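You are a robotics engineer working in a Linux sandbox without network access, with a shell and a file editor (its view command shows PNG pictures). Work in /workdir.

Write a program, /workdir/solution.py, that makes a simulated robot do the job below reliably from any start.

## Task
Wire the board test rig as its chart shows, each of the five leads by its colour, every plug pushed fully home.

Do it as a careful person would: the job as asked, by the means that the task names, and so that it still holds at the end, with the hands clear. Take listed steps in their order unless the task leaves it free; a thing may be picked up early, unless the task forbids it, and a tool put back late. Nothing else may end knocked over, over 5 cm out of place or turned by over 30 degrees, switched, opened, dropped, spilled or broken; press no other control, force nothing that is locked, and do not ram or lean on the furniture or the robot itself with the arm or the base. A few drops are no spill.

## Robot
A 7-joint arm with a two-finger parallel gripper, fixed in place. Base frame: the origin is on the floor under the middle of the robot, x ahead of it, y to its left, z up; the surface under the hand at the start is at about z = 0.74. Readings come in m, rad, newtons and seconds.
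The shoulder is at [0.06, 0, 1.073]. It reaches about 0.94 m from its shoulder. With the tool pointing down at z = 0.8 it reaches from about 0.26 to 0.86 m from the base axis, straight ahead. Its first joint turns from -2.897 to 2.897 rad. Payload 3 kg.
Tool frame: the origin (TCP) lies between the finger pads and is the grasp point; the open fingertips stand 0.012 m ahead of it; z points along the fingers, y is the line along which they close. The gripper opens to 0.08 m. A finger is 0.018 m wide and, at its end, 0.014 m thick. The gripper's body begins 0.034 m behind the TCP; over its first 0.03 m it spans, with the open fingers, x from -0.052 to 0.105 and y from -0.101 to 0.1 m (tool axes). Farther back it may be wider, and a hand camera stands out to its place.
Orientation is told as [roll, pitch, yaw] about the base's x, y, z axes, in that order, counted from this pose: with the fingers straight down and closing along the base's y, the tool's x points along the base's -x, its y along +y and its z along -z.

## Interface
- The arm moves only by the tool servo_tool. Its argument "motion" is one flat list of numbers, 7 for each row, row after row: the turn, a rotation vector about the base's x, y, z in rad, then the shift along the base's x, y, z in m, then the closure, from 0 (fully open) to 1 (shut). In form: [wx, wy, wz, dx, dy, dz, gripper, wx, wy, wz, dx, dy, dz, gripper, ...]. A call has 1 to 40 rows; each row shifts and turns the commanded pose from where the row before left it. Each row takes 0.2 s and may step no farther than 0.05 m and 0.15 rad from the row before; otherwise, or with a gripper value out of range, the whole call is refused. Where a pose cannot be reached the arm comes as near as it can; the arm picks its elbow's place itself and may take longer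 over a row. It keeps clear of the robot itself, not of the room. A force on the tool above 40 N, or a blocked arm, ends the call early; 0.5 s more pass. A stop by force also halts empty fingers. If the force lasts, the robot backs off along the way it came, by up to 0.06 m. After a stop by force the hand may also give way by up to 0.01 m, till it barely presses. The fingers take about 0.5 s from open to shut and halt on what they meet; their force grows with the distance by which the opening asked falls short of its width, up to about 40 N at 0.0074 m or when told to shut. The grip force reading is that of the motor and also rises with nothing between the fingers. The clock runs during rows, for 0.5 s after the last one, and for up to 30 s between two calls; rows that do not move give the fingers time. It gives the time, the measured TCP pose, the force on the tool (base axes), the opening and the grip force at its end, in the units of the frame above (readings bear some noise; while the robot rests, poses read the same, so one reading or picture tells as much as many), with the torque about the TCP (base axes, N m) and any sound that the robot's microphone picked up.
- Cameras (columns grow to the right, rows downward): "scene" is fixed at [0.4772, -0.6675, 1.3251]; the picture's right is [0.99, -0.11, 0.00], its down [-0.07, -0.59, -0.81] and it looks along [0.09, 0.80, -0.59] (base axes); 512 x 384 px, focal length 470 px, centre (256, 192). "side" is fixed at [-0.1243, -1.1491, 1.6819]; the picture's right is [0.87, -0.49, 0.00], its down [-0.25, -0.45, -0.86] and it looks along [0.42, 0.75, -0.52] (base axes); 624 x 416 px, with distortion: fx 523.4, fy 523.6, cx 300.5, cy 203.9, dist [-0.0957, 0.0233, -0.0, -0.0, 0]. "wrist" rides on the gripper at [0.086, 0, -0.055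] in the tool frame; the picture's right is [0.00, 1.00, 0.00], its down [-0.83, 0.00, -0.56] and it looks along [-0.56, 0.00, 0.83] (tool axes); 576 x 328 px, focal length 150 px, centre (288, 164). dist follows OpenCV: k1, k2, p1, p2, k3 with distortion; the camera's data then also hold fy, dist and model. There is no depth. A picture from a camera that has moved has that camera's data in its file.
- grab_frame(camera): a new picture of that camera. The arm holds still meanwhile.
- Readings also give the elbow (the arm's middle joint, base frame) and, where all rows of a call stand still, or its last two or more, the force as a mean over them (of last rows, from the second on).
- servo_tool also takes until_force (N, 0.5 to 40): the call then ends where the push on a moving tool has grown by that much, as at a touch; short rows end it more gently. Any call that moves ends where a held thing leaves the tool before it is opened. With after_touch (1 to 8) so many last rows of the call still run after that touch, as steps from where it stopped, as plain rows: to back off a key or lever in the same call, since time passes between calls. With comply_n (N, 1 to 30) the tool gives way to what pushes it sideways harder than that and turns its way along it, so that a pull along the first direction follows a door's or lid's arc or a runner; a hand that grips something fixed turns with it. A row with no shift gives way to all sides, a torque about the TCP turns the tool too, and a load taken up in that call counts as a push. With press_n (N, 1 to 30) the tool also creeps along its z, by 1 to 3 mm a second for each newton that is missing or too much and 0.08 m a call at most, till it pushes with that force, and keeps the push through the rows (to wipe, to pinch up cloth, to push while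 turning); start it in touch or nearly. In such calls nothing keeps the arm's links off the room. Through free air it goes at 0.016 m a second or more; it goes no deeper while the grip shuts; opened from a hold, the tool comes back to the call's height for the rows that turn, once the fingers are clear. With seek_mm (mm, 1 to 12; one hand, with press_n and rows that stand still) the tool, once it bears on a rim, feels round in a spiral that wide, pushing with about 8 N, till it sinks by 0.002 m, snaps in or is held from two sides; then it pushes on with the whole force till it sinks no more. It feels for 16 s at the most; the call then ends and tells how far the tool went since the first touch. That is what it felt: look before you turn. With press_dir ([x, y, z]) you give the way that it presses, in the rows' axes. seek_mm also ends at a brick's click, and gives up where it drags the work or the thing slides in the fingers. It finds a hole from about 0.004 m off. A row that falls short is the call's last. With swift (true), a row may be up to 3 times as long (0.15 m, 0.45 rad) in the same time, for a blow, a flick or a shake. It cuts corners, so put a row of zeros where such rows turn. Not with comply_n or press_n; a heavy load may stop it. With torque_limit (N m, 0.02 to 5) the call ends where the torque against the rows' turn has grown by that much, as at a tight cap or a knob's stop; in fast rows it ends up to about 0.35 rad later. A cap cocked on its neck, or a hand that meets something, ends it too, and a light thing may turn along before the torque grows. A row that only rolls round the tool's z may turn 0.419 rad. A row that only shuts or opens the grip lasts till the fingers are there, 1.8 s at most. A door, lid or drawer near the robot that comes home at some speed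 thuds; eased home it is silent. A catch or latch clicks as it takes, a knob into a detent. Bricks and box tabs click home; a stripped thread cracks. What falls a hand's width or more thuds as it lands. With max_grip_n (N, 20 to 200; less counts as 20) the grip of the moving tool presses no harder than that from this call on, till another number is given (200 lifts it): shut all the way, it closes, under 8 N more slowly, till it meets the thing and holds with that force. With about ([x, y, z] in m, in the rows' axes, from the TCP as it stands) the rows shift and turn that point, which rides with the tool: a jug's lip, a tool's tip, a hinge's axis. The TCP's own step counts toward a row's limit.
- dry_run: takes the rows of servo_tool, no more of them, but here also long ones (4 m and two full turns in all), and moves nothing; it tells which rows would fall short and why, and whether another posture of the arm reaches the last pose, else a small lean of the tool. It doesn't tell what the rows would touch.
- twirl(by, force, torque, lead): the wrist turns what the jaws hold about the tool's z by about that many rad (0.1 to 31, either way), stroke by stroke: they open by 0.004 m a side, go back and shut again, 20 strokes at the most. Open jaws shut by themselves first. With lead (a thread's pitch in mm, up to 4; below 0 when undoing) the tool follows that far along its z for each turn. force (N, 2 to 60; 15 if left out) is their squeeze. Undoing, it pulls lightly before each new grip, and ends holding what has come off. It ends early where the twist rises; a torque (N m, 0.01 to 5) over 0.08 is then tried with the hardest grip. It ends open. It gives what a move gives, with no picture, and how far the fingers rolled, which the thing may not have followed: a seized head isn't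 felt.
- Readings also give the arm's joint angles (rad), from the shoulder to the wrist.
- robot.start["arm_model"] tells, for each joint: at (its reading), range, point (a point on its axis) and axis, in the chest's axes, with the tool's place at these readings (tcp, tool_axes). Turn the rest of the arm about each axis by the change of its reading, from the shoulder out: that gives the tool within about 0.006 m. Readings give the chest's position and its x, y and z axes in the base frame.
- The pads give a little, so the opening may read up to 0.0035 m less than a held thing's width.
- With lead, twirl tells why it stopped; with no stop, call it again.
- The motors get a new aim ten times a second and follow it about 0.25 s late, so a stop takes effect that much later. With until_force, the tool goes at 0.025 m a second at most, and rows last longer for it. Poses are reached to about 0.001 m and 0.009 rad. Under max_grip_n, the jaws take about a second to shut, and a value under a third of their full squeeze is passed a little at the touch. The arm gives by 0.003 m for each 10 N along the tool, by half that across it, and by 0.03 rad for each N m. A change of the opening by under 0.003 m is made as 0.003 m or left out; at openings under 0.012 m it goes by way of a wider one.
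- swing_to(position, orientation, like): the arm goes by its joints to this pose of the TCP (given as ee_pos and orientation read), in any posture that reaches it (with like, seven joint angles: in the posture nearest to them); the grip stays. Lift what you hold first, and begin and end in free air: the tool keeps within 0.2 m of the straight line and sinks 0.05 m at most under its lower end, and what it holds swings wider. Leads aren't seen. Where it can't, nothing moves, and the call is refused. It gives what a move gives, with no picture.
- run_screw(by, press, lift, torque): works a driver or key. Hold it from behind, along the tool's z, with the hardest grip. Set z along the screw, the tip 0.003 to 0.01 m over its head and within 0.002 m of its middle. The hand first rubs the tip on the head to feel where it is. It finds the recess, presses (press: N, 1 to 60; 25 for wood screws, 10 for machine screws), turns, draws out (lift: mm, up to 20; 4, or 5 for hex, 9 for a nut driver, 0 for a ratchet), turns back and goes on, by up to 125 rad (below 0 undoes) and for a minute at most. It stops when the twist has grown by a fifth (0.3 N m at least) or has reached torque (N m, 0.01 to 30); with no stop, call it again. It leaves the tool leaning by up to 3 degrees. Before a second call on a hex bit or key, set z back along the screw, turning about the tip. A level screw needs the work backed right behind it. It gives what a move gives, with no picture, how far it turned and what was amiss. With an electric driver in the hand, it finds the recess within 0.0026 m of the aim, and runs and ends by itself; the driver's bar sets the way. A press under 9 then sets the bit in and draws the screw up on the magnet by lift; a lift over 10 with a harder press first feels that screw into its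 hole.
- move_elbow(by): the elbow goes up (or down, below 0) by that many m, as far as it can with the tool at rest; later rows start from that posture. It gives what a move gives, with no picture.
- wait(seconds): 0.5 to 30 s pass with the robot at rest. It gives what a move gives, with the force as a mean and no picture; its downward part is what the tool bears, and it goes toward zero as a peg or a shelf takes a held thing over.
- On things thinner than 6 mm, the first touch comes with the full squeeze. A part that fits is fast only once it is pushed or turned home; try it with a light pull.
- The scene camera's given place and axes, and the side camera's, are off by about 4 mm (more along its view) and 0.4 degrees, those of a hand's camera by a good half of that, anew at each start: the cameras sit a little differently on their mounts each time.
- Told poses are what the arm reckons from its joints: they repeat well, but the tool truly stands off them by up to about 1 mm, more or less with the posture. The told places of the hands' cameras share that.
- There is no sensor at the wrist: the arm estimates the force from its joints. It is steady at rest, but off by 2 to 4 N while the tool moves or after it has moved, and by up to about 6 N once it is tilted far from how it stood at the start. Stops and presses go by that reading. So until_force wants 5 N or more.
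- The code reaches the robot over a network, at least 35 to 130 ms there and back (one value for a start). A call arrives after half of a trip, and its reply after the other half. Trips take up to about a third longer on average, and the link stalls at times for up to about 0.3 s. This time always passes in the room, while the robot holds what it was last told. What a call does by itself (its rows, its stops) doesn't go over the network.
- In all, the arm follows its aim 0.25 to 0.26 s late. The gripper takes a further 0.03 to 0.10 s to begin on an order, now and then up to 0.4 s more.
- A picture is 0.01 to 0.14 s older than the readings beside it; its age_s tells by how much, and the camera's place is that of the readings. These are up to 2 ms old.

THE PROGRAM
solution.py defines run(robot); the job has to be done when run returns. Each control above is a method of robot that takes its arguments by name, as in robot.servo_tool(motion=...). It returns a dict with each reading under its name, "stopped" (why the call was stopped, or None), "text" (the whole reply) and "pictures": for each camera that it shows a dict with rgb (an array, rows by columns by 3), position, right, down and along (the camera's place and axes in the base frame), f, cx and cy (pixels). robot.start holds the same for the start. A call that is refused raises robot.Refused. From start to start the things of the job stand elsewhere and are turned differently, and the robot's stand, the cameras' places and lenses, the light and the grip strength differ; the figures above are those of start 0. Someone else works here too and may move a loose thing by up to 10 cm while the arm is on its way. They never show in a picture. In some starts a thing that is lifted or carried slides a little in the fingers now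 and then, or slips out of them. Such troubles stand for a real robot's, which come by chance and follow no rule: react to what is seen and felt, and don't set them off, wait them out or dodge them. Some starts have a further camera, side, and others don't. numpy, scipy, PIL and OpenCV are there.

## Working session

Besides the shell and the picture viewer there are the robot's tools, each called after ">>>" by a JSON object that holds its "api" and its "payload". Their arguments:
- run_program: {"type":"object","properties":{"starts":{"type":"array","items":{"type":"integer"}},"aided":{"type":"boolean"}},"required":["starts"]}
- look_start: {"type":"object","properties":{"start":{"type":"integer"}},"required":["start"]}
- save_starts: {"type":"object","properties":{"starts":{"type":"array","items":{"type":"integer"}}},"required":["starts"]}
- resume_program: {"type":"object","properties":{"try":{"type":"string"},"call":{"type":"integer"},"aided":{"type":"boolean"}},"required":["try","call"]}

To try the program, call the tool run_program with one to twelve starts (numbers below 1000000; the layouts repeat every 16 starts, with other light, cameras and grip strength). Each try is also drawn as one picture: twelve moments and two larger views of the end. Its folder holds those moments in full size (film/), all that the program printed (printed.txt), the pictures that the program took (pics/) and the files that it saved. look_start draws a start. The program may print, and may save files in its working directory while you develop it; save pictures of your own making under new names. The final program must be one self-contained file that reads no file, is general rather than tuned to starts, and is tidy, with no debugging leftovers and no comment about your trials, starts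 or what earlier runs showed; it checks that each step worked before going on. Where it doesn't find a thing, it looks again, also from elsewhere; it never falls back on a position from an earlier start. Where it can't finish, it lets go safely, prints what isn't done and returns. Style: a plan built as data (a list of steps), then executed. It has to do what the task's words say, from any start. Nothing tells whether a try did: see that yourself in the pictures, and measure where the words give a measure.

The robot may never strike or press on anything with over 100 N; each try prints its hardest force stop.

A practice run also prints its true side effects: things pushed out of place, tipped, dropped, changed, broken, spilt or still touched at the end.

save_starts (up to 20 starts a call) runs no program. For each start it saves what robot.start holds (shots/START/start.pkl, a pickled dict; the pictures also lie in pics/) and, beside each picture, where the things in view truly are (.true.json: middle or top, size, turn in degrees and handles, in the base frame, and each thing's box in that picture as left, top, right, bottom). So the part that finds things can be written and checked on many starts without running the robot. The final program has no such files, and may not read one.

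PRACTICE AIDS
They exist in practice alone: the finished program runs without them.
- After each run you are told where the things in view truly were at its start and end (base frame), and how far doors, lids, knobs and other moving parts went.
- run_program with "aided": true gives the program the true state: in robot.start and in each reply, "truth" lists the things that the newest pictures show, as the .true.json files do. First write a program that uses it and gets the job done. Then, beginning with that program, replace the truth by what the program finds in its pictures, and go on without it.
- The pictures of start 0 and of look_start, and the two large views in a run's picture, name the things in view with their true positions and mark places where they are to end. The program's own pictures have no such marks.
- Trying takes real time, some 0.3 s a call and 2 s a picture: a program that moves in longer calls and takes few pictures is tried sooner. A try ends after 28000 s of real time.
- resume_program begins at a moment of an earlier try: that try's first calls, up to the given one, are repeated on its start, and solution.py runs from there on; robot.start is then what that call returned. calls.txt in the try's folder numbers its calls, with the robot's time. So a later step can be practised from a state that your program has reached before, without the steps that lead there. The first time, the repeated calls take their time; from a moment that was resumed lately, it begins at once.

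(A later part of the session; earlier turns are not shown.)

```bash
cd /workdir && cat src/a_head.py src/b_geom.py src/c_rig.py src/c_room.py
```

```text
"""Wire the board test rig as its chart shows.

The wrist camera finds the five instruments and their sockets, which also calibrates the camera.
Each plug is then found, fitted in 3-D, picked up, pushed home by feel and checked by eye.
"""
import itertools
import math
from dataclasses import dataclass, replace
from functools import cached_property

import cv2
import numpy as np
from scipy import ndimage
from scipy.optimize import least_squares
from scipy.spatial.transform import Rotation

MM = 0.001
UP = np.array([0.0, 0.0, 1.0])
TABLE_Z = 0.74
rad = math.radians

# ---------------------------------------------------------------- what the things look like

GREY, WHITE, DARK, METAL = (150, 150, 150), (235, 235, 232), (40, 40, 42), (170, 170, 170)
RED, GREEN, ORANGE, BEIGE = (200, 50, 50), (50, 130, 70), (215, 115, 45), (175, 170, 152)


@dataclass(frozen=True)
class Socket:
    """A socket in its instrument's axes (mm): depth behind the front, left of the middle, height."""
    place: tuple
    kind: str
    on_top: bool = False
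    colour: tuple = DARK


@dataclass(frozen=True)
class Instrument:
    """A box of size (depth, width, height) in mm, with its usual place (depth, left) beside the meter.

    Marks on its top are (near, far, right, left, colour); juts are boxes (low, high) that stand out from it.
    """
    size: tuple
    colour: tuple
    row_place: tuple
    marks: tuple
    sockets: dict
    juts: tuple = ()


INSTRUMENTS = {
    "supply": Instrument(
        (150, 130, 110), BEIGE, (29, 150), ((50, 130, -42, 42, (130, 127, 114)),),
        {"-": Socket((0, 38, 26.2), "banana"), "GND": Socket((0, 0, 26.2), "banana", colour=GREEN),
         "+": Socket((0, -38, 26.2), "banana", colour=RED)},
        (((-15, -53, 55), (0, -31, 102)),)),
    "meter": Instrument(
        (158, 90, 37), ORANGE, (0, 0),
        ((6, 152, -41, 41, (75, 75, 80)), (118, 147, -34, 34, (170, 185, 155)), (59, 101, -21, 21, (50, 50, 52))),
        {"A": Socket((17, 29, 36.5), "banana", True, RED), "COM": Socket((17, 0, 36.5), "banana", True),
         "V": Socket((17, -29, 36.5), "banana", True, RED)},
        (((54, -26, 37), (106, 26, 52)),)),
    "board": Instrument(
        (110, 140, 28), (115, 117, 125), (9, -160),
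        ((52, 102, -52, 52, (50, 85, 55)), (60, 92, 50, 64, WHITE), (60, 92, -64, -50, WHITE), (6, 14, -55, -29, WHITE)),
        {"BAT+": Socket((16, 48.2, 28.5), "banana", True, RED), "BAT-": Socket((16, 10, 28.5), "banana", True),
         "USB": Socket((0, -42, 13.3), "small")},
        (((50, -66, 28), (104, 66, 46)),)),
    "tester": Instrument(
        (55, 92, 30), (60, 60, 62), (19, -325),
        ((27, 50, -29, 29, (35, 40, 55)), (7, 15, 9, 35, (190, 190, 190)), (7, 15, -29, -15, (190, 190, 190))),
        {"OUT": Socket((0, 22, 13.3), "wide"), "IN": Socket((0, -22, 13.3), "small")}),
    "hub": Instrument(
        (70, 84, 34), WHITE, (19, -445), (),
        {"5V": Socket((0, 20, 14.2), "wide"), "9V": Socket((0, -20, 14.2), "wide")}),
}
PORT_OPENINGS = {"wide": (12.8, 5.2), "small": (9.0, 3.0)}
CHART_BOX = (165, -520, 0), (330, 300, 280)


@dataclass(frozen=True)
class PlugKind:
    """Length, width and height (m) of a plug's body and of its pin."""
    name: str
    body: tuple
    pin: tuple


PLUG_KINDS = {kind.name: kind for kind in (
    PlugKind("banana", (0.028, 0.0111, 0.0111), (0.014, 0.004, 0.004)),
    PlugKind("wide", (0.025, 0.0151, 0.0083), (0.010, 0.012, 0.0045)),
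    PlugKind("small", (0.024, 0.012, 0.0073), (0.007, 0.0083, 0.0025)))}
CABLE = PlugKind("cable", (0.016, 0.0038, 0.0038), (0.0, 0.0, 0.0))


@dataclass(frozen=True)
class Lead:
    """A lead's colour, its length (m), and the two sockets that the chart gives it."""
    name: str
    colour: tuple
    length: float
    ends: tuple


CHART = {lead.name: lead for lead in (
    Lead("black", DARK, 0.52, (("supply", "-"), ("board", "BAT-"))),
    Lead("red", (173, 49, 45), 0.31, (("supply", "+"), ("meter", "A"))),
    Lead("yellow", (203, 165, 37), 0.34, (("meter", "COM"), ("board", "BAT+"))),
    Lead("blue", (58, 88, 157), 0.32, (("board", "USB"), ("tester", "OUT"))),
    Lead("white", WHITE, 0.32, (("tester", "IN"), ("hub", "5V"))))}
LEAD_IN = {end: lead for lead in CHART.values() for end in lead.ends}


# ---------------------------------------------------------------- geometry and pictures

FINGERS_DOWN = np.diag([-1.0, 1.0, -1.0])


def unit(vector):
    return np.asarray(vector, float) / np.linalg.norm(vector)


def heading(angle):
    return np.array([math.cos(angle), math.sin(angle), 0.0])


def bearing(vector):
    return math.atan2(vector[1], vector[0])


def wrap(angle):
    return (angle + math.pi) % (2 * math.pi) - math.pi


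def turn(rotation_vector):
    return Rotation.from_rotvec(rotation_vector).as_matrix()


def turn_between(start, end):
    return Rotation.from_matrix(end @ start.T).as_rotvec()


@dataclass(frozen=True)
class Pose:
    """A pose of the tool. At yaw 0 the camera is on the robot's side; a positive tilt lowers the camera."""
    point: np.ndarray
    yaw: float
    tilt: float = 0.0

    @property
    def axes(self):
        return turn(UP * self.yaw) @ turn([0.0, -self.tilt, 0.0]) @ FINGERS_DOWN

    def shifted(self, shift):
        return replace(self, point=self.point + shift)

    def at_height(self, height):
        return self.shifted(UP * (height - self.point[2]))

    def within_wrist(self):
        """The same pose, with the yaw that lies nearest to the middle of the wrist's range."""
        middle = bearing(self.point) + rad(45)
        return replace(self, yaw=middle + wrap(self.yaw - middle))

    def toward(self, other, share):
        return Pose(self.point + (other.point - self.point) * share, self.yaw + (other.yaw - self.yaw) * share,
                    self.tilt + (other.tilt - self.tilt) * share)


def between(start, end, step, swing):
    """Poses after start up to end, at most step (m) and swing (rad) apart."""
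    angle = math.hypot(end.yaw - start.yaw, end.tilt - start.tilt)
    count = max(1, math.ceil(max(np.linalg.norm(end.point - start.point) / step, angle / swing)))
    return [start.toward(end, k / count) for k in range(1, count + 1)]


@dataclass(frozen=True)
class Plug:
    """A plug's pose: the middle of its body's front, its pin's bearing and dip below level, and its roll."""
    kind: PlugKind
    shoulder: np.ndarray
    yaw: float
    dip: float = 0.0
    roll: float = 0.0

    @cached_property
    def axes(self):
        """Columns: along the pin, to its left, and above it."""
        return Rotation.from_euler("xyz", (self.roll, self.dip, self.yaw)).as_matrix()

    def point(self, ahead, left=0.0, above=0.0):
        return self.shoulder + self.axes @ (ahead, left, above)

    @property
    def middle(self):
        return self.point(-self.kind.body[0] / 2)

    @property
    def width(self):
        """How much room the body takes between fingers that close level on it."""
        return self.kind.body[1] * abs(math.cos(self.roll)) + self.kind.body[2] * abs(math.sin(self.roll))

    def shifted(self, shift):
        return replace(self, shoulder=self.shoulder + shift)

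    @classmethod
    def about(cls, kind, middle, *angles):
        """The plug whose body has its middle there."""
        plug = cls(kind, np.asarray(middle, float), *angles)
        return plug.shifted(plug.axes[:, 0] * kind.body[0] / 2)


@dataclass(frozen=True)
class Hold:
    """How a plug sits in the fingers: its shoulder in the tool's axes, and its pin's slope from the tool's x to z."""
    shoulder: np.ndarray
    slope: float

    @classmethod
    def of(cls, slope, back, above):
        """The hold whose grasp point lies back from the plug's shoulder and above its axis."""
        along = np.array([math.cos(slope), 0.0, math.sin(slope)])
        down = np.array([-along[2], 0.0, along[0]]) * math.copysign(1.0, along[0])
        return cls(along * back + down * above, slope)

    def as_gripped(self, tool, plug):
        """This hold as it turns out when the tool, where it is, closes on the plug."""
        return replace(self, shoulder=tool.axes.T @ (plug.shoulder - tool.point) * (1, 0, 1))

    def pose_for(self, plug):
        """The tool's pose that goes with this pose of the plug."""
        if self.slope < math.pi / 2:
            pose = Pose(plug.shoulder, plug.yaw + math.pi, plug.dip - self.slope)
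        else:
            pose = Pose(plug.shoulder, plug.yaw, math.pi - self.slope - plug.dip)
        return pose.shifted(-pose.axes @ self.shoulder).within_wrist()

    def plug_at(self, pose, kind):
        """The plug's pose that goes with this pose of the tool."""
        shoulder = pose.point + pose.axes @ self.shoulder
        if self.slope < math.pi / 2:
            return Plug(kind, shoulder, pose.yaw + math.pi, pose.tilt + self.slope)
        return Plug(kind, shoulder, pose.yaw, math.pi - self.slope - pose.tilt)


CAMERA_PLACE = np.array([0.086, 0.0, -0.055])
CAMERA_SLANT = rad(34.2)
CAMERA_AXES = np.array([[0.0, 1.0, 0.0], [-math.cos(CAMERA_SLANT), 0.0, -math.sin(CAMERA_SLANT)],
                        [-math.sin(CAMERA_SLANT), 0.0, math.cos(CAMERA_SLANT)]])


def looking_at(target, yaw, slant, distance):
    """The tool pose whose camera sees target from that distance, slant off the vertical, in the picture's middle."""
    sight = heading(yaw) * math.sin(slant) - UP * math.cos(slant)
    pose = Pose(target - sight * distance, yaw, slant - CAMERA_SLANT)
    return pose.shifted(-pose.axes @ CAMERA_PLACE).within_wrist()


def bench_colour(pixels):
    """The commonest light, nearly grey colour: the bench's."""
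    light = pixels.mean(axis=1)
    tint = (pixels[:, [0, 2]] + 5) / (pixels[:, 1:2] + 5)
    chosen = (np.abs(tint - 1).max(axis=1) < 0.35) & (light > 0.6 * np.percentile(light, 80))
    return np.median(pixels[chosen] if chosen.any() else pixels, axis=0).astype(np.float32)


def tones(rgb):
    """Brightness and two colour differences, weighted for matching drawings against pictures."""
    return rgb @ np.float32([[0.2, 1.0, 0.5], [0.3, -1.0, 0.5], [0.1, 0.0, -1.0]])


class View:
    """A wrist picture with the camera's pose, corrected by the mount's error (shift, turn) in the camera's axes."""

    def __init__(self, picture, mount, opening):
        self.focal = picture["f"]
        self.middle = np.array([picture["cx"], picture["cy"]]) - 0.5
        self.told_place = np.array(picture["position"], float)
        self.told_axes = Rotation.from_matrix([picture["right"], picture["down"], picture["along"]]).as_matrix()
        self.correct(mount)
        rgb = np.asarray(picture["rgb"], np.float32)
        self.room = self.clear_of_hand(rgb.shape[:2], opening)
        gain = GREY[0] / bench_colour(rgb[self.room > 0])
        self.rgb, self.brightest = rgb * gain, 248 * gain.mean()

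    def correct(self, mount):
        self.place = self.told_place + self.told_axes.T @ mount[:3]
        self.axes = turn(mount[3:]) @ self.told_axes

    def project(self, points):
        local = (points - self.place) @ self.axes.T
        return self.middle + self.focal * local[..., :2] / np.maximum(local[..., 2:], 1e-4)

    def ray(self, pixels):
        flat = (np.asarray(pixels, float) - self.middle) / self.focal
        return np.concatenate([flat, np.ones_like(flat[..., :1])], -1) @ self.axes

    def sample(self, image, points, outside=0.0):
        """The values of image (this view's size) at a 2-D array of points."""
        pixels = self.project(points).astype(np.float32)
        return cv2.remap(image, pixels[..., 0], pixels[..., 1], cv2.INTER_LINEAR, borderValue=(outside,) * 3)

    def clear_of_hand(self, shape, opening):
        """1 where the picture shows the room, 0 where it shows the fingers or the gripper's body."""
        mask = np.ones(shape, np.uint8)
        for side in (-1, 1):
            corners = [(x, side * (opening / 2 + y), z) for x in (-0.012, 0.013)
                       for y, z in ((-0.003, 0.016), (0.017, 0.016), (-0.003, -0.036), (0.032, -0.036))]
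            local = (np.array(corners) - CAMERA_PLACE) @ CAMERA_AXES.T
            outline = self.middle + self.focal * local[:, :2] / local[:, 2:]
            cv2.fillConvexPoly(mask, cv2.convexHull(outline.round().astype(np.int32)), 0)
        mask[int(self.middle[1] + 0.62 * self.focal):] = 0
        return mask.astype(np.float32)


def plane(origin, row_axis, column_axis, rows, columns):
    """Points of a plane as a 2-D array, at the given distances along its two axes."""
    return origin + rows[:, None, None] * row_axis + columns[None, :, None] * column_axis


def span(low, high, step):
    return low + step * np.arange(round((high - low) / step) + 1)


def best_match(image, template):
    """The correlation of the best match and its (row, column), to a fraction of a cell."""
    score = cv2.matchTemplate(image, template, cv2.TM_CCOEFF_NORMED)
    peak = np.array(np.unravel_index(score.argmax(), score.shape))
    place = peak.astype(float)
    for axis, step in enumerate(np.eye(2, dtype=int)):
        if 0 < peak[axis] < score.shape[axis] - 1:
            before, here, after = score[tuple(peak - step)], score[tuple(peak)], score[tuple(peak + step)]
            place[axis] += 0.5 * (before - after) / min(before - 2 * here + after, -1e-9)
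    return float(score.max()), place


# ---------------------------------------------------------------- the rig

@dataclass
class Placement:
    """Where an instrument stands: the middle of its front's foot, and the bearing from its front to its back."""
    foot: np.ndarray
    yaw: float

    @property
    def axes(self):
        return turn(UP * self.yaw)

    def point(self, millimetres):
        return self.foot + np.asarray(millimetres, float) * MM @ self.axes.T


def top_template(model, eye, cell):
    """A drawing of an instrument as seen from eye (mm, its own axes), in the plane of its top, with its first cell."""
    depth, width, height = model.size
    top = np.array([(back, left) for back in (0, depth) for left in (-width / 2, width / 2)])
    outline = np.concatenate([top, top + (eye[:2] - top) * height / eye[2]])
    rows, columns = (span(low - 9, high + 9, cell) for low, high in zip(outline.min(axis=0), outline.max(axis=0)))
    first = np.array([rows[0], columns[0]])
    back, left = np.meshgrid(rows, columns, indexing="ij")
    image = np.full(back.shape + (3,), GREY, np.float32)
    hull = cv2.convexHull(((outline - first)[:, ::-1] / cell).round().astype(np.int32))
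    cv2.fillConvexPoly(image, hull, [0.7 * level for level in model.colour])
    for near, far, right_end, left_end, colour in ((0, depth, -width / 2, width / 2, model.colour),) + model.marks:
        image[(back >= near) & (back <= far) & (left >= right_end) & (left <= left_end)] = colour
    for socket in model.sockets.values():
        if socket.on_top:
            image[np.hypot(back - socket.place[0], left - socket.place[1]) < 8.5] = socket.colour
    return cv2.GaussianBlur(image, (0, 0), 0.8), first


def match_top(view, model, guess, reach, turns, cell):
    """Search for an instrument within reach (mm) of a guessed placement. Gives (score, placement)."""
    template, first = top_template(model, (view.place - guess.foot) @ guess.axes / MM, cell)
    cells = round(reach / cell)
    rows, columns = (first[k] + cell * np.arange(-cells, template.shape[k] + cells) for k in range(2))
    image = tones(np.where(view.room[..., None] > 0, view.rgb, np.float32(GREY[0])))
    best = (-1.0, guess)
    for by in np.radians(turns):
        frame = Placement(guess.foot, guess.yaw + by)
        points = plane(frame.point((0, 0, model.size[2])), *frame.axes.T[:2], rows * MM, columns * MM)
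        score, place = best_match(view.sample(image, points), tones(template))
        if score > best[0]:
            best = (score, Placement(frame.point((*(place - cells) * cell, 0)), frame.yaw))
    return best


def socket_template(model, socket, cell, blur):
    """A drawing of a socket with a little of the face around it."""
    if socket.kind == "banana":
        rows = columns = span(-10.5, 10.5, cell)
        radius = np.hypot(*np.meshgrid(rows, columns, indexing="ij"))
        layers = (radius < 8.3, socket.colour), (radius < 3.8, METAL), (radius < 2.1, (15, 15, 15))
    else:
        width, height = PORT_OPENINGS[socket.kind]
        rows, columns = span(-4.5, 4.5, cell), span(-width / 2 - 4.5, width / 2 + 4.5, cell)
        up, across = np.abs(np.meshgrid(rows, columns, indexing="ij"))
        outside = np.maximum(up - height / 2, across - width / 2)
        layers = (outside < 1.2, METAL), (outside < 0, (15, 15, 15))
    face = model.marks[0][4] if model.colour == ORANGE else model.colour
    image = np.full((len(rows), len(columns), 3), face, np.float32)
    for where, colour in layers:
        image[where] = colour
    return cv2.GaussianBlur(image, (0, 0), blur / cell), rows, columns


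def spot_socket(view, model, socket, placement, reach):
    """The pixel at which the view shows a socket that is expected within reach (mm), or None."""
    cell = 0.25
    middle, (back, left, up) = placement.point(socket.place), placement.axes.T
    normal, row_axis = (up, back) if socket.on_top else (-back, up)
    sight = view.place - middle
    distance = np.linalg.norm(sight)
    if distance > 0.2 or sight @ normal < 0.5 * distance or unit(sight) @ view.axes[2] > -0.75:
        return None
    template, rows, columns = socket_template(model, socket, cell, 0.8 * distance / view.focal / MM)
    around = [span(axis[0] - reach, axis[-1] + reach, cell) * MM for axis in (rows, columns)]
    score, place = best_match(view.sample(view.rgb, plane(middle, row_axis, left, *around)), template)
    shift = place * cell - reach
    found = middle + (shift[0] * row_axis + shift[1] * left) * MM
    seen = view.sample(view.room, plane(found, row_axis, left, rows * MM, columns * MM))
    if score < 0.55 or np.abs(shift).max() > reach - cell or seen.min() < 0.5:
        return None
    return view.project(found)


def adjust(views, placements, mount, reach):
    """Fit the placements and the camera's mount to the sockets seen in all views.

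    Gives the placements, the mount and, for each instrument, how many sightings agree with the fit.
    """
    names = list(placements)
    sightings = [(view, name, socket, pixel) for view in views for name in names
                 for socket in INSTRUMENTS[name].sockets.values()
                 if (pixel := spot_socket(view, INSTRUMENTS[name], socket, placements[name], reach)) is not None]
    first = np.array([[*placements[name].foot, placements[name].yaw] for name in names])

    def unpack(x):
        for view in views:
            view.correct(x[:6])
        return {name: Placement(row[:3], row[3]) for name, row in zip(names, x[6:].reshape(-1, 4))}

    def misses(x):
        placed = unpack(x)
        return np.array([view.project(placed[name].point(socket.place)) - pixel
                         for view, name, socket, pixel in sightings]).reshape(-1, 2)

    def residuals(x):
        rows = x[6:].reshape(-1, 4)
        return np.concatenate([misses(x).ravel() / 0.3, x[:3] / (2.5 * MM), x[3:6] / 0.005,
                               ((rows - first) / (0.01, 0.01, 0.01, 0.03)).ravel(), [(rows[:, 2].mean() - TABLE_Z) / (0.5 * MM)],
                               ((rows[:, 2:] - rows[:, 2:].mean(axis=0)) / (0.4 * MM, 0.003)).ravel()])

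    fit = least_squares(residuals, np.concatenate([mount, first.ravel()]), loss="soft_l1", x_scale=MM)
    agreeing = np.linalg.norm(misses(fit.x), axis=1) < 1.2
    counts = {name: sum(good and seen[1] == name for good, seen in zip(agreeing, sightings)) for name in names}
    return unpack(fit.x), fit.x[:6], counts


# ---------------------------------------------------------------- keeping clear of things

def block(xs, ys, zs, step=9):
    """Points (m) on the faces of a box whose extents are given in mm."""
    ticks = [np.linspace(low, high, math.ceil(abs(high - low) / step) + 1) for low, high in (xs, ys, zs)]
    grid = np.stack(np.meshgrid(*ticks, indexing="ij"), -1)
    skin = np.ones(grid.shape[:3], bool)
    skin[1:-1, 1:-1, 1:-1] = False
    return grid[skin] * MM


def rings(*sections):
    """Points (m) on circles round the tool's z, given as (z, radius) in mm."""
    return np.array([heading(angle) * radius + UP * z for z, radius in sections
                     for angle in np.radians(np.arange(0, 360, 15))]) * MM


CAMERA_BODY = CAMERA_PLACE + block((-16, 16), (-14, 14), (-25, 1)) @ CAMERA_AXES
HAND_BODY = np.concatenate([
    block((-20, 20), (-102, 102), (-34, -55), 11), block((-31, 31), (-102, 102), (-58, -100), 16),
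    block((-52, -30), (-16, 16), (-45, -81)), CAMERA_BODY,
    block((0, 88), (-30, 30), (-108, -150), 20) @ turn(UP * rad(135)),
    rings((-105, 46), (-125, 46), (-150, 70), (-180, 95), (-215, 100), (-260, 100))])
FINGER = np.concatenate([block((-9, 9), (0, 14), (12, -6), 6), block((-10, 10), (8, 27), (-20, -34))])


def finger_points(opening):
    finger = FINGER + (0.0, opening / 2, 0.0)
    return np.concatenate([finger, finger * (1, -1, 1)])


def cargo_points(hold, kind):
    """Points of a held plug in the tool's axes."""
    level = Pose(np.zeros(3), 0.0)
    plug = hold.plug_at(level, kind)
    return np.array([plug.point(ahead) for ahead in np.linspace(-kind.body[0], kind.pin[0], 6)]) @ level.axes


@dataclass(frozen=True)
class Box:
    origin: np.ndarray
    axes: np.ndarray
    low: np.ndarray
    high: np.ndarray

    @classmethod
    def on(cls, placement, low, high):
        return cls(placement.foot, placement.axes, np.array(low) * MM, np.array(high) * MM)

    @classmethod
    def around(cls, plug):
        length, width, height = plug.kind.body
        return cls(plug.shoulder, plug.axes, -np.array([length + 0.012, width / 2, height / 2]),
                   np.array([0.0, width / 2, height / 2]))

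    def distance(self, points):
        local = (points - self.origin) @ self.axes
        beyond = np.maximum(self.low - local, local - self.high)
        return np.linalg.norm(np.maximum(beyond, 0.0), axis=-1) + np.minimum(beyond.max(axis=-1), 0.0)

    def is_hit(self, place, rays, margin):
        """Which of the rays from place pass through the box."""
        start, inverse = (place - self.origin) @ self.axes, 1 / (rays @ self.axes + 1e-9)
        first, second = (self.low - margin - start) * inverse, (self.high + margin - start) * inverse
        return np.maximum(np.minimum(first, second).max(axis=-1), 0.0) < np.maximum(first, second).min(axis=-1)


class Room:
    """The bench, the instruments and the plugs that are already in their sockets."""

    def __init__(self, placements):
        self.placements = placements
        self.row = placements["meter"]
        self.table = float(np.mean([placement.foot[2] for placement in placements.values()]))
        self.seated = {}
        self.fixtures = [Box.on(self.row, *CHART_BOX)]
        for name, placement in placements.items():
            depth, width, height = INSTRUMENTS[name].size
            case = (0, -width / 2, 0), (depth, width / 2, height)
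            self.fixtures += [Box.on(placement, *extent) for extent in (case,) + INSTRUMENTS[name].juts]

    def seat(self, end, swivel=0.0):
        """The pose of a plug that is home in this socket. One that stands upright may be swivelled."""
        placement, socket = self.placements[end[0]], INSTRUMENTS[end[0]].sockets[end[1]]
        yaw, dip = (placement.yaw + math.pi + swivel, math.pi / 2) if socket.on_top else (placement.yaw, 0.0)
        return Plug(PLUG_KINDS[socket.kind], placement.point(socket.place), yaw, dip)

    def gap(self, points):
        """How near the points come to anything but the bench."""
        boxes = self.fixtures + [Box.around(plug) for plug in self.seated.values()]
        return min(box.distance(points).min() for box in boxes)

    def clearance(self, pose, opening, cargo=None):
        """How near the hand, and what it holds, comes to anything. The fingers may go down to the bench."""
        parts = [HAND_BODY, finger_points(opening)] + ([] if cargo is None else [cargo])
        points = pose.point + np.concatenate(parts) @ pose.axes.T
        return min(self.gap(points), points[:len(HAND_BODY), 2].min() - self.table)

    def way_clear(self, poses, opening, cargo, margin):
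        return all(self.clearance(pose, opening, cargo) >= margin
                   for start, end in zip(poses, poses[1:]) for pose in between(start, end, 0.015, 0.15))

    def routes(self, start, goal, opening, floor, cargo=None):
        """Clear ways up, across and down to goal that cross at least floor over the bench.

        The first rises and sinks upright; the later ones slant toward the robot, where the arm reaches higher.
        """
        ends = min(self.clearance(start, opening, cargo), self.clearance(goal, opening, cargo))
        margin, out = min(0.008, ends - 0.0015), -self.row.axes[:, 0]
        for slant in (0.0, 0.06, 0.15):
            for rise, pull in ((0, 0), (0.02, 0), (0, 0.05), (0.02, 0.05), (0.05, 0), (0.03, 0.1), (0.1, 0), (0.17, 0)):
                height = max(start.point[2], goal.point[2], self.table + floor) + rise
                first, last = (pose.at_height(height).shifted(out * slant) for pose in (start, goal))
                way = [first, first.shifted(out * pull), last.shifted(out * pull), last, goal]
                if self.way_clear([start] + way, opening, cargo, margin):
                    yield way
                    break
```

```bash
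cd /workdir && cat src/d_arm.py src/g_eyes.py
```

```text
# ---------------------------------------------------------------- the arm

FULL_OPENING = 0.08
GIVE = 0.0006


class Trouble(Exception):
    """A step did not work."""


class Arm:
    """Moves the tool through Poses and keeps the newest readings."""

    def __init__(self, robot):
        self.robot = robot
        self.mount = np.zeros(6)
        self.width = FULL_OPENING
        self.aim = Pose(np.zeros(3), 0.0)
        self.first_joints = [float(angle) for angle in robot.start["joint angles"]]
        self.read(robot.start)
        self.take_measured()

    def read(self, reply):
        self.point = np.array(reply["ee_pos"], float)
        self.axes = Rotation.from_euler("xyz", reply["orientation"]).as_matrix() @ FINGERS_DOWN
        self.force = np.array(reply["force"], float)
        self.opening = reply["opening"]
        self.stopped = reply["stopped"]

    @property
    def pose(self):
        """The measured pose."""
        yaw = self.aim.yaw + wrap(bearing(self.axes[:, 1]) - math.pi / 2 - self.aim.yaw)
        fingers = self.axes[:, 2]
        return Pose(self.point, yaw, math.atan2(fingers @ heading(yaw), -fingers[2]))

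    def take_measured(self):
        """Count the next rows from where the tool is."""
        self.aim, self.aim_axes = self.pose, self.axes

    def rows(self, poses):
        """The rows that lead from pose to pose."""
        rows, point, axes = [], self.aim.point, self.aim_axes
        closure = min(1.0, max(0.0, 1 - self.width / FULL_OPENING))
        for pose in poses:
            rows += [*turn_between(axes, pose.axes), *(pose.point - point), closure]
            point, axes = pose.point, pose.axes
        return [float(x) for x in rows]

    def steps(self, poses, step, swing):
        return [pose for start, end in zip((self.aim, *poses), poses) for pose in between(start, end, step, swing)]

    def can_reach(self, *poses):
        """Whether the arm can follow this way from where it is."""
        try:
            reply = self.robot.dry_run(motion=self.rows(self.steps(poses, 0.4, 1.2)))
        except self.robot.Refused:
            return False
        return "fall short" not in reply["text"]

    def move(self, *poses, step=0.03, swing=0.11, **options):
        """Go through the poses. Gives False if the arm stopped or fell short on the way."""
        way = self.steps(poses, step, swing)
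        if np.linalg.norm(turn_between(self.aim_axes, self.aim.axes)) > 0.03:
            way = [self.aim] + way
        for first in range(0, len(way), 40):
            batch = way[first:first + 40]
            self.read(self.robot.servo_tool(motion=self.rows(batch), **options))
            self.aim, self.aim_axes = batch[-1], batch[-1].axes
            if self.stopped or self.is_off_aim():
                if not self.stopped: print('    [short]', (self.point - self.aim.point) * 1000, self.force, self.robot.last['joint angles'], self.robot.last['text'][:150])  # dev
                self.take_measured()
                return False
        return True

    def is_off_aim(self):
        return (np.linalg.norm(self.point - self.aim.point) > 0.005 + GIVE * np.linalg.norm(self.force)
                or np.linalg.norm(turn_between(self.axes, self.aim_axes)) > 0.08)

    def go(self, *poses, **options):
        if not self.move(*poses, **options):
            raise Trouble(self.stopped or "the arm fell short of its goal")

    def settle(self, goal):
        """Bring the measured pose to the goal."""
        self.go(goal, step=0.008, swing=0.05)
        for _ in range(3):
            if np.linalg.norm(self.point - goal.point) < 0.0004:
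                break
            self.take_measured()
            self.go(goal)
        self.take_measured()

    def nudge(self, shift):
        """Shift the aim a little, however far the tool lags behind it."""
        aim = self.aim.shifted(shift)
        self.read(self.robot.servo_tool(motion=self.rows([aim])))
        self.aim, self.aim_axes = aim, aim.axes
        if self.stopped:
            self.take_measured()

    def ease_off(self, load):
        """Take this load (N) off the tool and leave it where it is."""
        point, lag = self.point, self.aim.point - self.point
        self.nudge(-lag * min(1.0, (0.001 + GIVE * max(load, 0.0)) / (np.linalg.norm(lag) + 1e-9)))
        self.aim = replace(self.aim, point=point)

    def grip(self, width):
        self.width = width
        self.move(self.aim, self.aim, self.aim)

    def is_holding(self):
        return self.width == 0 and self.opening > 0.001

    def unwind(self):
        """Keep the tool's pose, but take the posture nearest to the one in which the arm began."""
        orientation = Rotation.from_matrix(self.aim.axes @ FINGERS_DOWN).as_euler("xyz")
        try:
            self.read(self.robot.swing_to(position=self.aim.point.tolist(), orientation=orientation.tolist(),
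                                          like=self.first_joints))
        except self.robot.Refused:
            return
        self.take_measured()

    def look(self):
        self.move(self.aim)
        picture = self.robot.grab_frame(camera="wrist")["pictures"]["wrist"]
        return View(picture, self.mount, self.opening)



OVERVIEWS = (
    [((-80, left, 0), 0, 22) for left in (-390, -230, -70, 90)],
    [((depth, left, 0), side, 25) for left, side in ((-420, 40), (-220, -30), (-20, 30), (200, -30))
     for depth in (-20, -230)])


SURE, LIKELY, FAINT = 0.66, 0.45, 0.3


@dataclass(frozen=True)
class Sighting:
    """A plug, or a piece of cable that lies behind (m) its plug, with the pictures that show it and how surely.

    Covered tells how much of the lead's end (m) would have to be drawn out from under another lead.
    """
    lead: Lead
    part: Plug
    pictures: list = ()
    score: float = 0.0
    behind: float = 0.0
    covered: float = 0.0


class Eyes:
    """Finds plugs with the wrist camera, and remembers the newest pictures of the bench."""

    def __init__(self, arm, room):
        self.arm, self.room = arm, room
        self.wide = []

    def pictures(self, sights, distance, floor):
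        """Pictures of (target, side, slant) in turn, as far as the arm can take them."""
        self.arm.width = FULL_OPENING
        views = [look_at(self.arm, self.room, target, self.room.row.yaw + rad(side), rad(slant), distance, floor)
                 for target, side, slant in sights]
        return [Picture(view, self.room) for view in views if view]

    def look_closely(self, target):
        near = self.pictures([(target, -45, 30), (target, 0, 8), (target, 45, 30)], 0.2, 0.12)
        return near if len(near) > 1 else near + self.wide

    def is_loose(self, plug):
        """Whether this is neither a plug in its socket nor a socket's coloured ring."""
        sockets = [self.room.seat((name, socket)) for name, model in INSTRUMENTS.items() for socket in model.sockets]
        return (all(np.linalg.norm(plug.middle - seat.middle) > 0.014 for seat in self.room.seated.values())
                and all(np.linalg.norm(plug.middle - seat.shoulder) > 0.011 for seat in sockets))

    def read(self, pictures, lead, guess, kinds):
        plug = identify(pictures, lead, guess, kinds, self.room.table)
        return Sighting(lead, plug, pictures, sureness(pictures, lead, plug))

    def distinct(self, sightings, least):
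        """The sightings that may be loose plugs, the surest first and each plug once."""
        kept = []
        for seen in sorted(sightings, key=lambda seen: -seen.score):
            if seen.score > least and self.is_loose(seen.part) and all(
                    np.linalg.norm(seen.part.middle - other.part.middle) > 0.009 for other in kept):
                kept.append(seen)
        return kept

    def overview(self, lead, kind, sights, least):
        """Take new pictures of the whole bench. Gives the likeliest of the lead's plugs in them."""
        sights = [(self.room.row.point(place), side, slant) for place, side, slant in sights]
        if np.linalg.norm(sights[0][0] - self.arm.point) > np.linalg.norm(sights[-1][0] - self.arm.point):
            sights.reverse()
        self.wide = self.pictures(sights, 0.28, 0.19)
        sightings = [self.read(self.wide, lead, Plug.about(kind, middle, yaw), [kind])
                     for middle, yaw in thick_spots(self.wide, lead, self.room)]
        return [seen.part for seen in self.distinct(sightings, least)[:4]]

    def find(self, lead):
        """The lead's loose plugs, the nearest to the rig first. If none is seen for sure, the likeliest."""
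        self.arm.robot.tag = 'find ' + lead.name  # dev
        kinds = [self.room.seat(end).kind for end in lead.ends if end not in self.room.seated]
        found, sure, least = [], [], FAINT if len(kinds) == 2 else LIKELY
        for sights in OVERVIEWS:
            guesses = self.overview(lead, kinds[0], sights, least)
            while guesses and len(sure) < len(kinds):
                guesses.sort(key=lambda guess, first=guesses[0]: np.linalg.norm(guess.middle - first.middle) > 0.07)
                group = [guess for guess in guesses[:len(kinds) - len(sure)]
                         if np.linalg.norm(guess.middle - guesses[0].middle) <= 0.07]
                del guesses[:len(group)]
                near = self.look_closely(np.mean([guess.middle for guess in group], axis=0))
                found += [self.read(near, lead, guess, set(kinds)) for guess in group]
                for seen in found[-len(group):]: self.arm.robot.note(lead, seen.part, f'find {seen.score:.2f}')  # dev
                sure = self.distinct(found, SURE)
            if sure:
                break
        plugs = sorted(sure or self.distinct(found, least)[:1], key=lambda seen: self.room.gap(seen.part.middle))
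        return [replace(seen, covered=covered_length(seen.pictures, lead, seen.part, self.trace(seen)))
                for seen in plugs]

    def trace(self, seen):
        return trace_cable(seen.pictures, seen.lead, seen.part, 0.15, self.room.table)

    def cable_behind(self, seen):
        """Pieces of cable that lead to this plug."""
        return [replace(seen, part=piece, behind=along + seen.part.kind.body[0])
                for along, piece in cable_pieces(seen.pictures, seen.lead, self.trace(seen))]

    def confirm(self, seen):
        """Look at the plug from just above it. Gives its pose, if it still lies where it was seen."""
        self.arm.robot.tag = 'hover ' + seen.lead.name  # dev
        picture = Picture(self.arm.look(), self.room)
        alone = sureness([picture], seen.lead, seen.part)
        self.arm.robot.note(seen.lead, seen.part, f'hover {alone:.2f}')  # dev
        if Evidence([picture], seen.lead, seen.part).patches and alone < 0.55 * seen.score:
            raise Trouble("the plug is no longer where it was")
        return read_plug(Evidence([*seen.pictures, picture], seen.lead, seen.part), [seen.part], self.room.table)

    def clutter(self, pictures, points, plug, leads=CHART.values()):
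        """Which of the points (a 2-D array) all the pictures show as taken by these leads, this plug aside."""
        least, count = 1.0, 0
        for picture in pictures:
            view = picture.view
            shown = view.sample(picture.bench.astype(np.float32), points) > 0.7
            shown &= ~Box.around(plug).is_hit(view.place, points - view.place, 0.002)
            value = view.sample(picture.any_of(leads), points)
            least, count = np.minimum(least, np.where(shown, value, 1.0)), count + shown
        return (least > 0.45) & (count >= 2)

    def in_fingers_way(self, grasp):
        """How many square millimetres of other leads lie where the fingers would come down and close."""
        plug, pose = grasp.part, grasp.pose
        ahead, left = heading(pose.yaw), pose.axes[:, 1]
        corners = pose.point + np.array([(x, 0, z) for x in (-0.009, 0.009) for z in (0.012, -0.02)]) @ pose.axes.T
        lowest = corners[corners[:, 2].argmin()]
        beside = span(plug.kind.body[1] / 2 + 0.003, jaw_width(plug.kind) / 2 + 0.015, MM)
        area = 0
        for height in (0.002, 0.007, 0.014, 0.024):
            rise = self.room.table + height + 0.003 - lowest[2]
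            if rise > 0:
                level = [(corner - pose.point) @ ahead for corner in corners if corner[2] < lowest[2] + rise]
                along = span(min(level) - min(rise, 0.005), max(level) + min(rise, 0.005), MM)
                origin = np.array([*pose.point[:2], self.room.table + height])
                points = plane(origin, ahead, left, along, np.concatenate([-beside, beside]))
                area = max(area, int(self.clutter(grasp.pictures, points, plug).sum()))
        return area

    def crowding(self, seen, depths, lefts):
        """For a grid of places (mm, in the row's axes), the share of the bench round them that other leads take."""
        row, cell = self.room.row, 2
        points = plane(row.foot + UP * 0.003, *row.axes.T[:2], span(-400, 0, cell) * MM, span(-600, 400, cell) * MM)
        taken = self.clutter(self.wide, points, seen.part, all_but(seen.lead))
        share = ndimage.gaussian_filter(taken.astype(float), 25 / cell)
        return share[np.ix_((np.array(depths) + 400) // cell, (np.array(lefts) + 600) // cell)]

    def bench_free(self, place, plug):
        """Whether no lead, the given plug aside, lies round this place."""
        points = plane(place.middle * (1, 1, 0) + UP * (self.room.table + 0.003), place.axes[:, 0], place.axes[:, 1],
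                       span(-0.026, 0.03, 0.002), span(-0.03, 0.03, 0.002))
        return self.clutter(self.wide, points, plug).sum() < 4

    def doubtful(self, ends):
        """Those of these neighbouring sockets in which the plug is not seen to be home."""
        self.arm.robot.tag = 'check ' + ends[0][0]  # dev
        upright = self.room.seated[ends[0]].dip > 0
        target = np.mean([self.room.seated[end].middle for end in ends], axis=0)
        doubtful, pictures = ends, []
        for sides in ((-30, 30), (0,)):
            if doubtful:
                pictures += self.pictures([(target, side, 62 if upright else 25) for side in sides], 0.17, 0.15)
                doubtful = [end for end in doubtful if not looks_home(pictures, LEAD_IN[end], self.room.seated[end])]
        return doubtful
```

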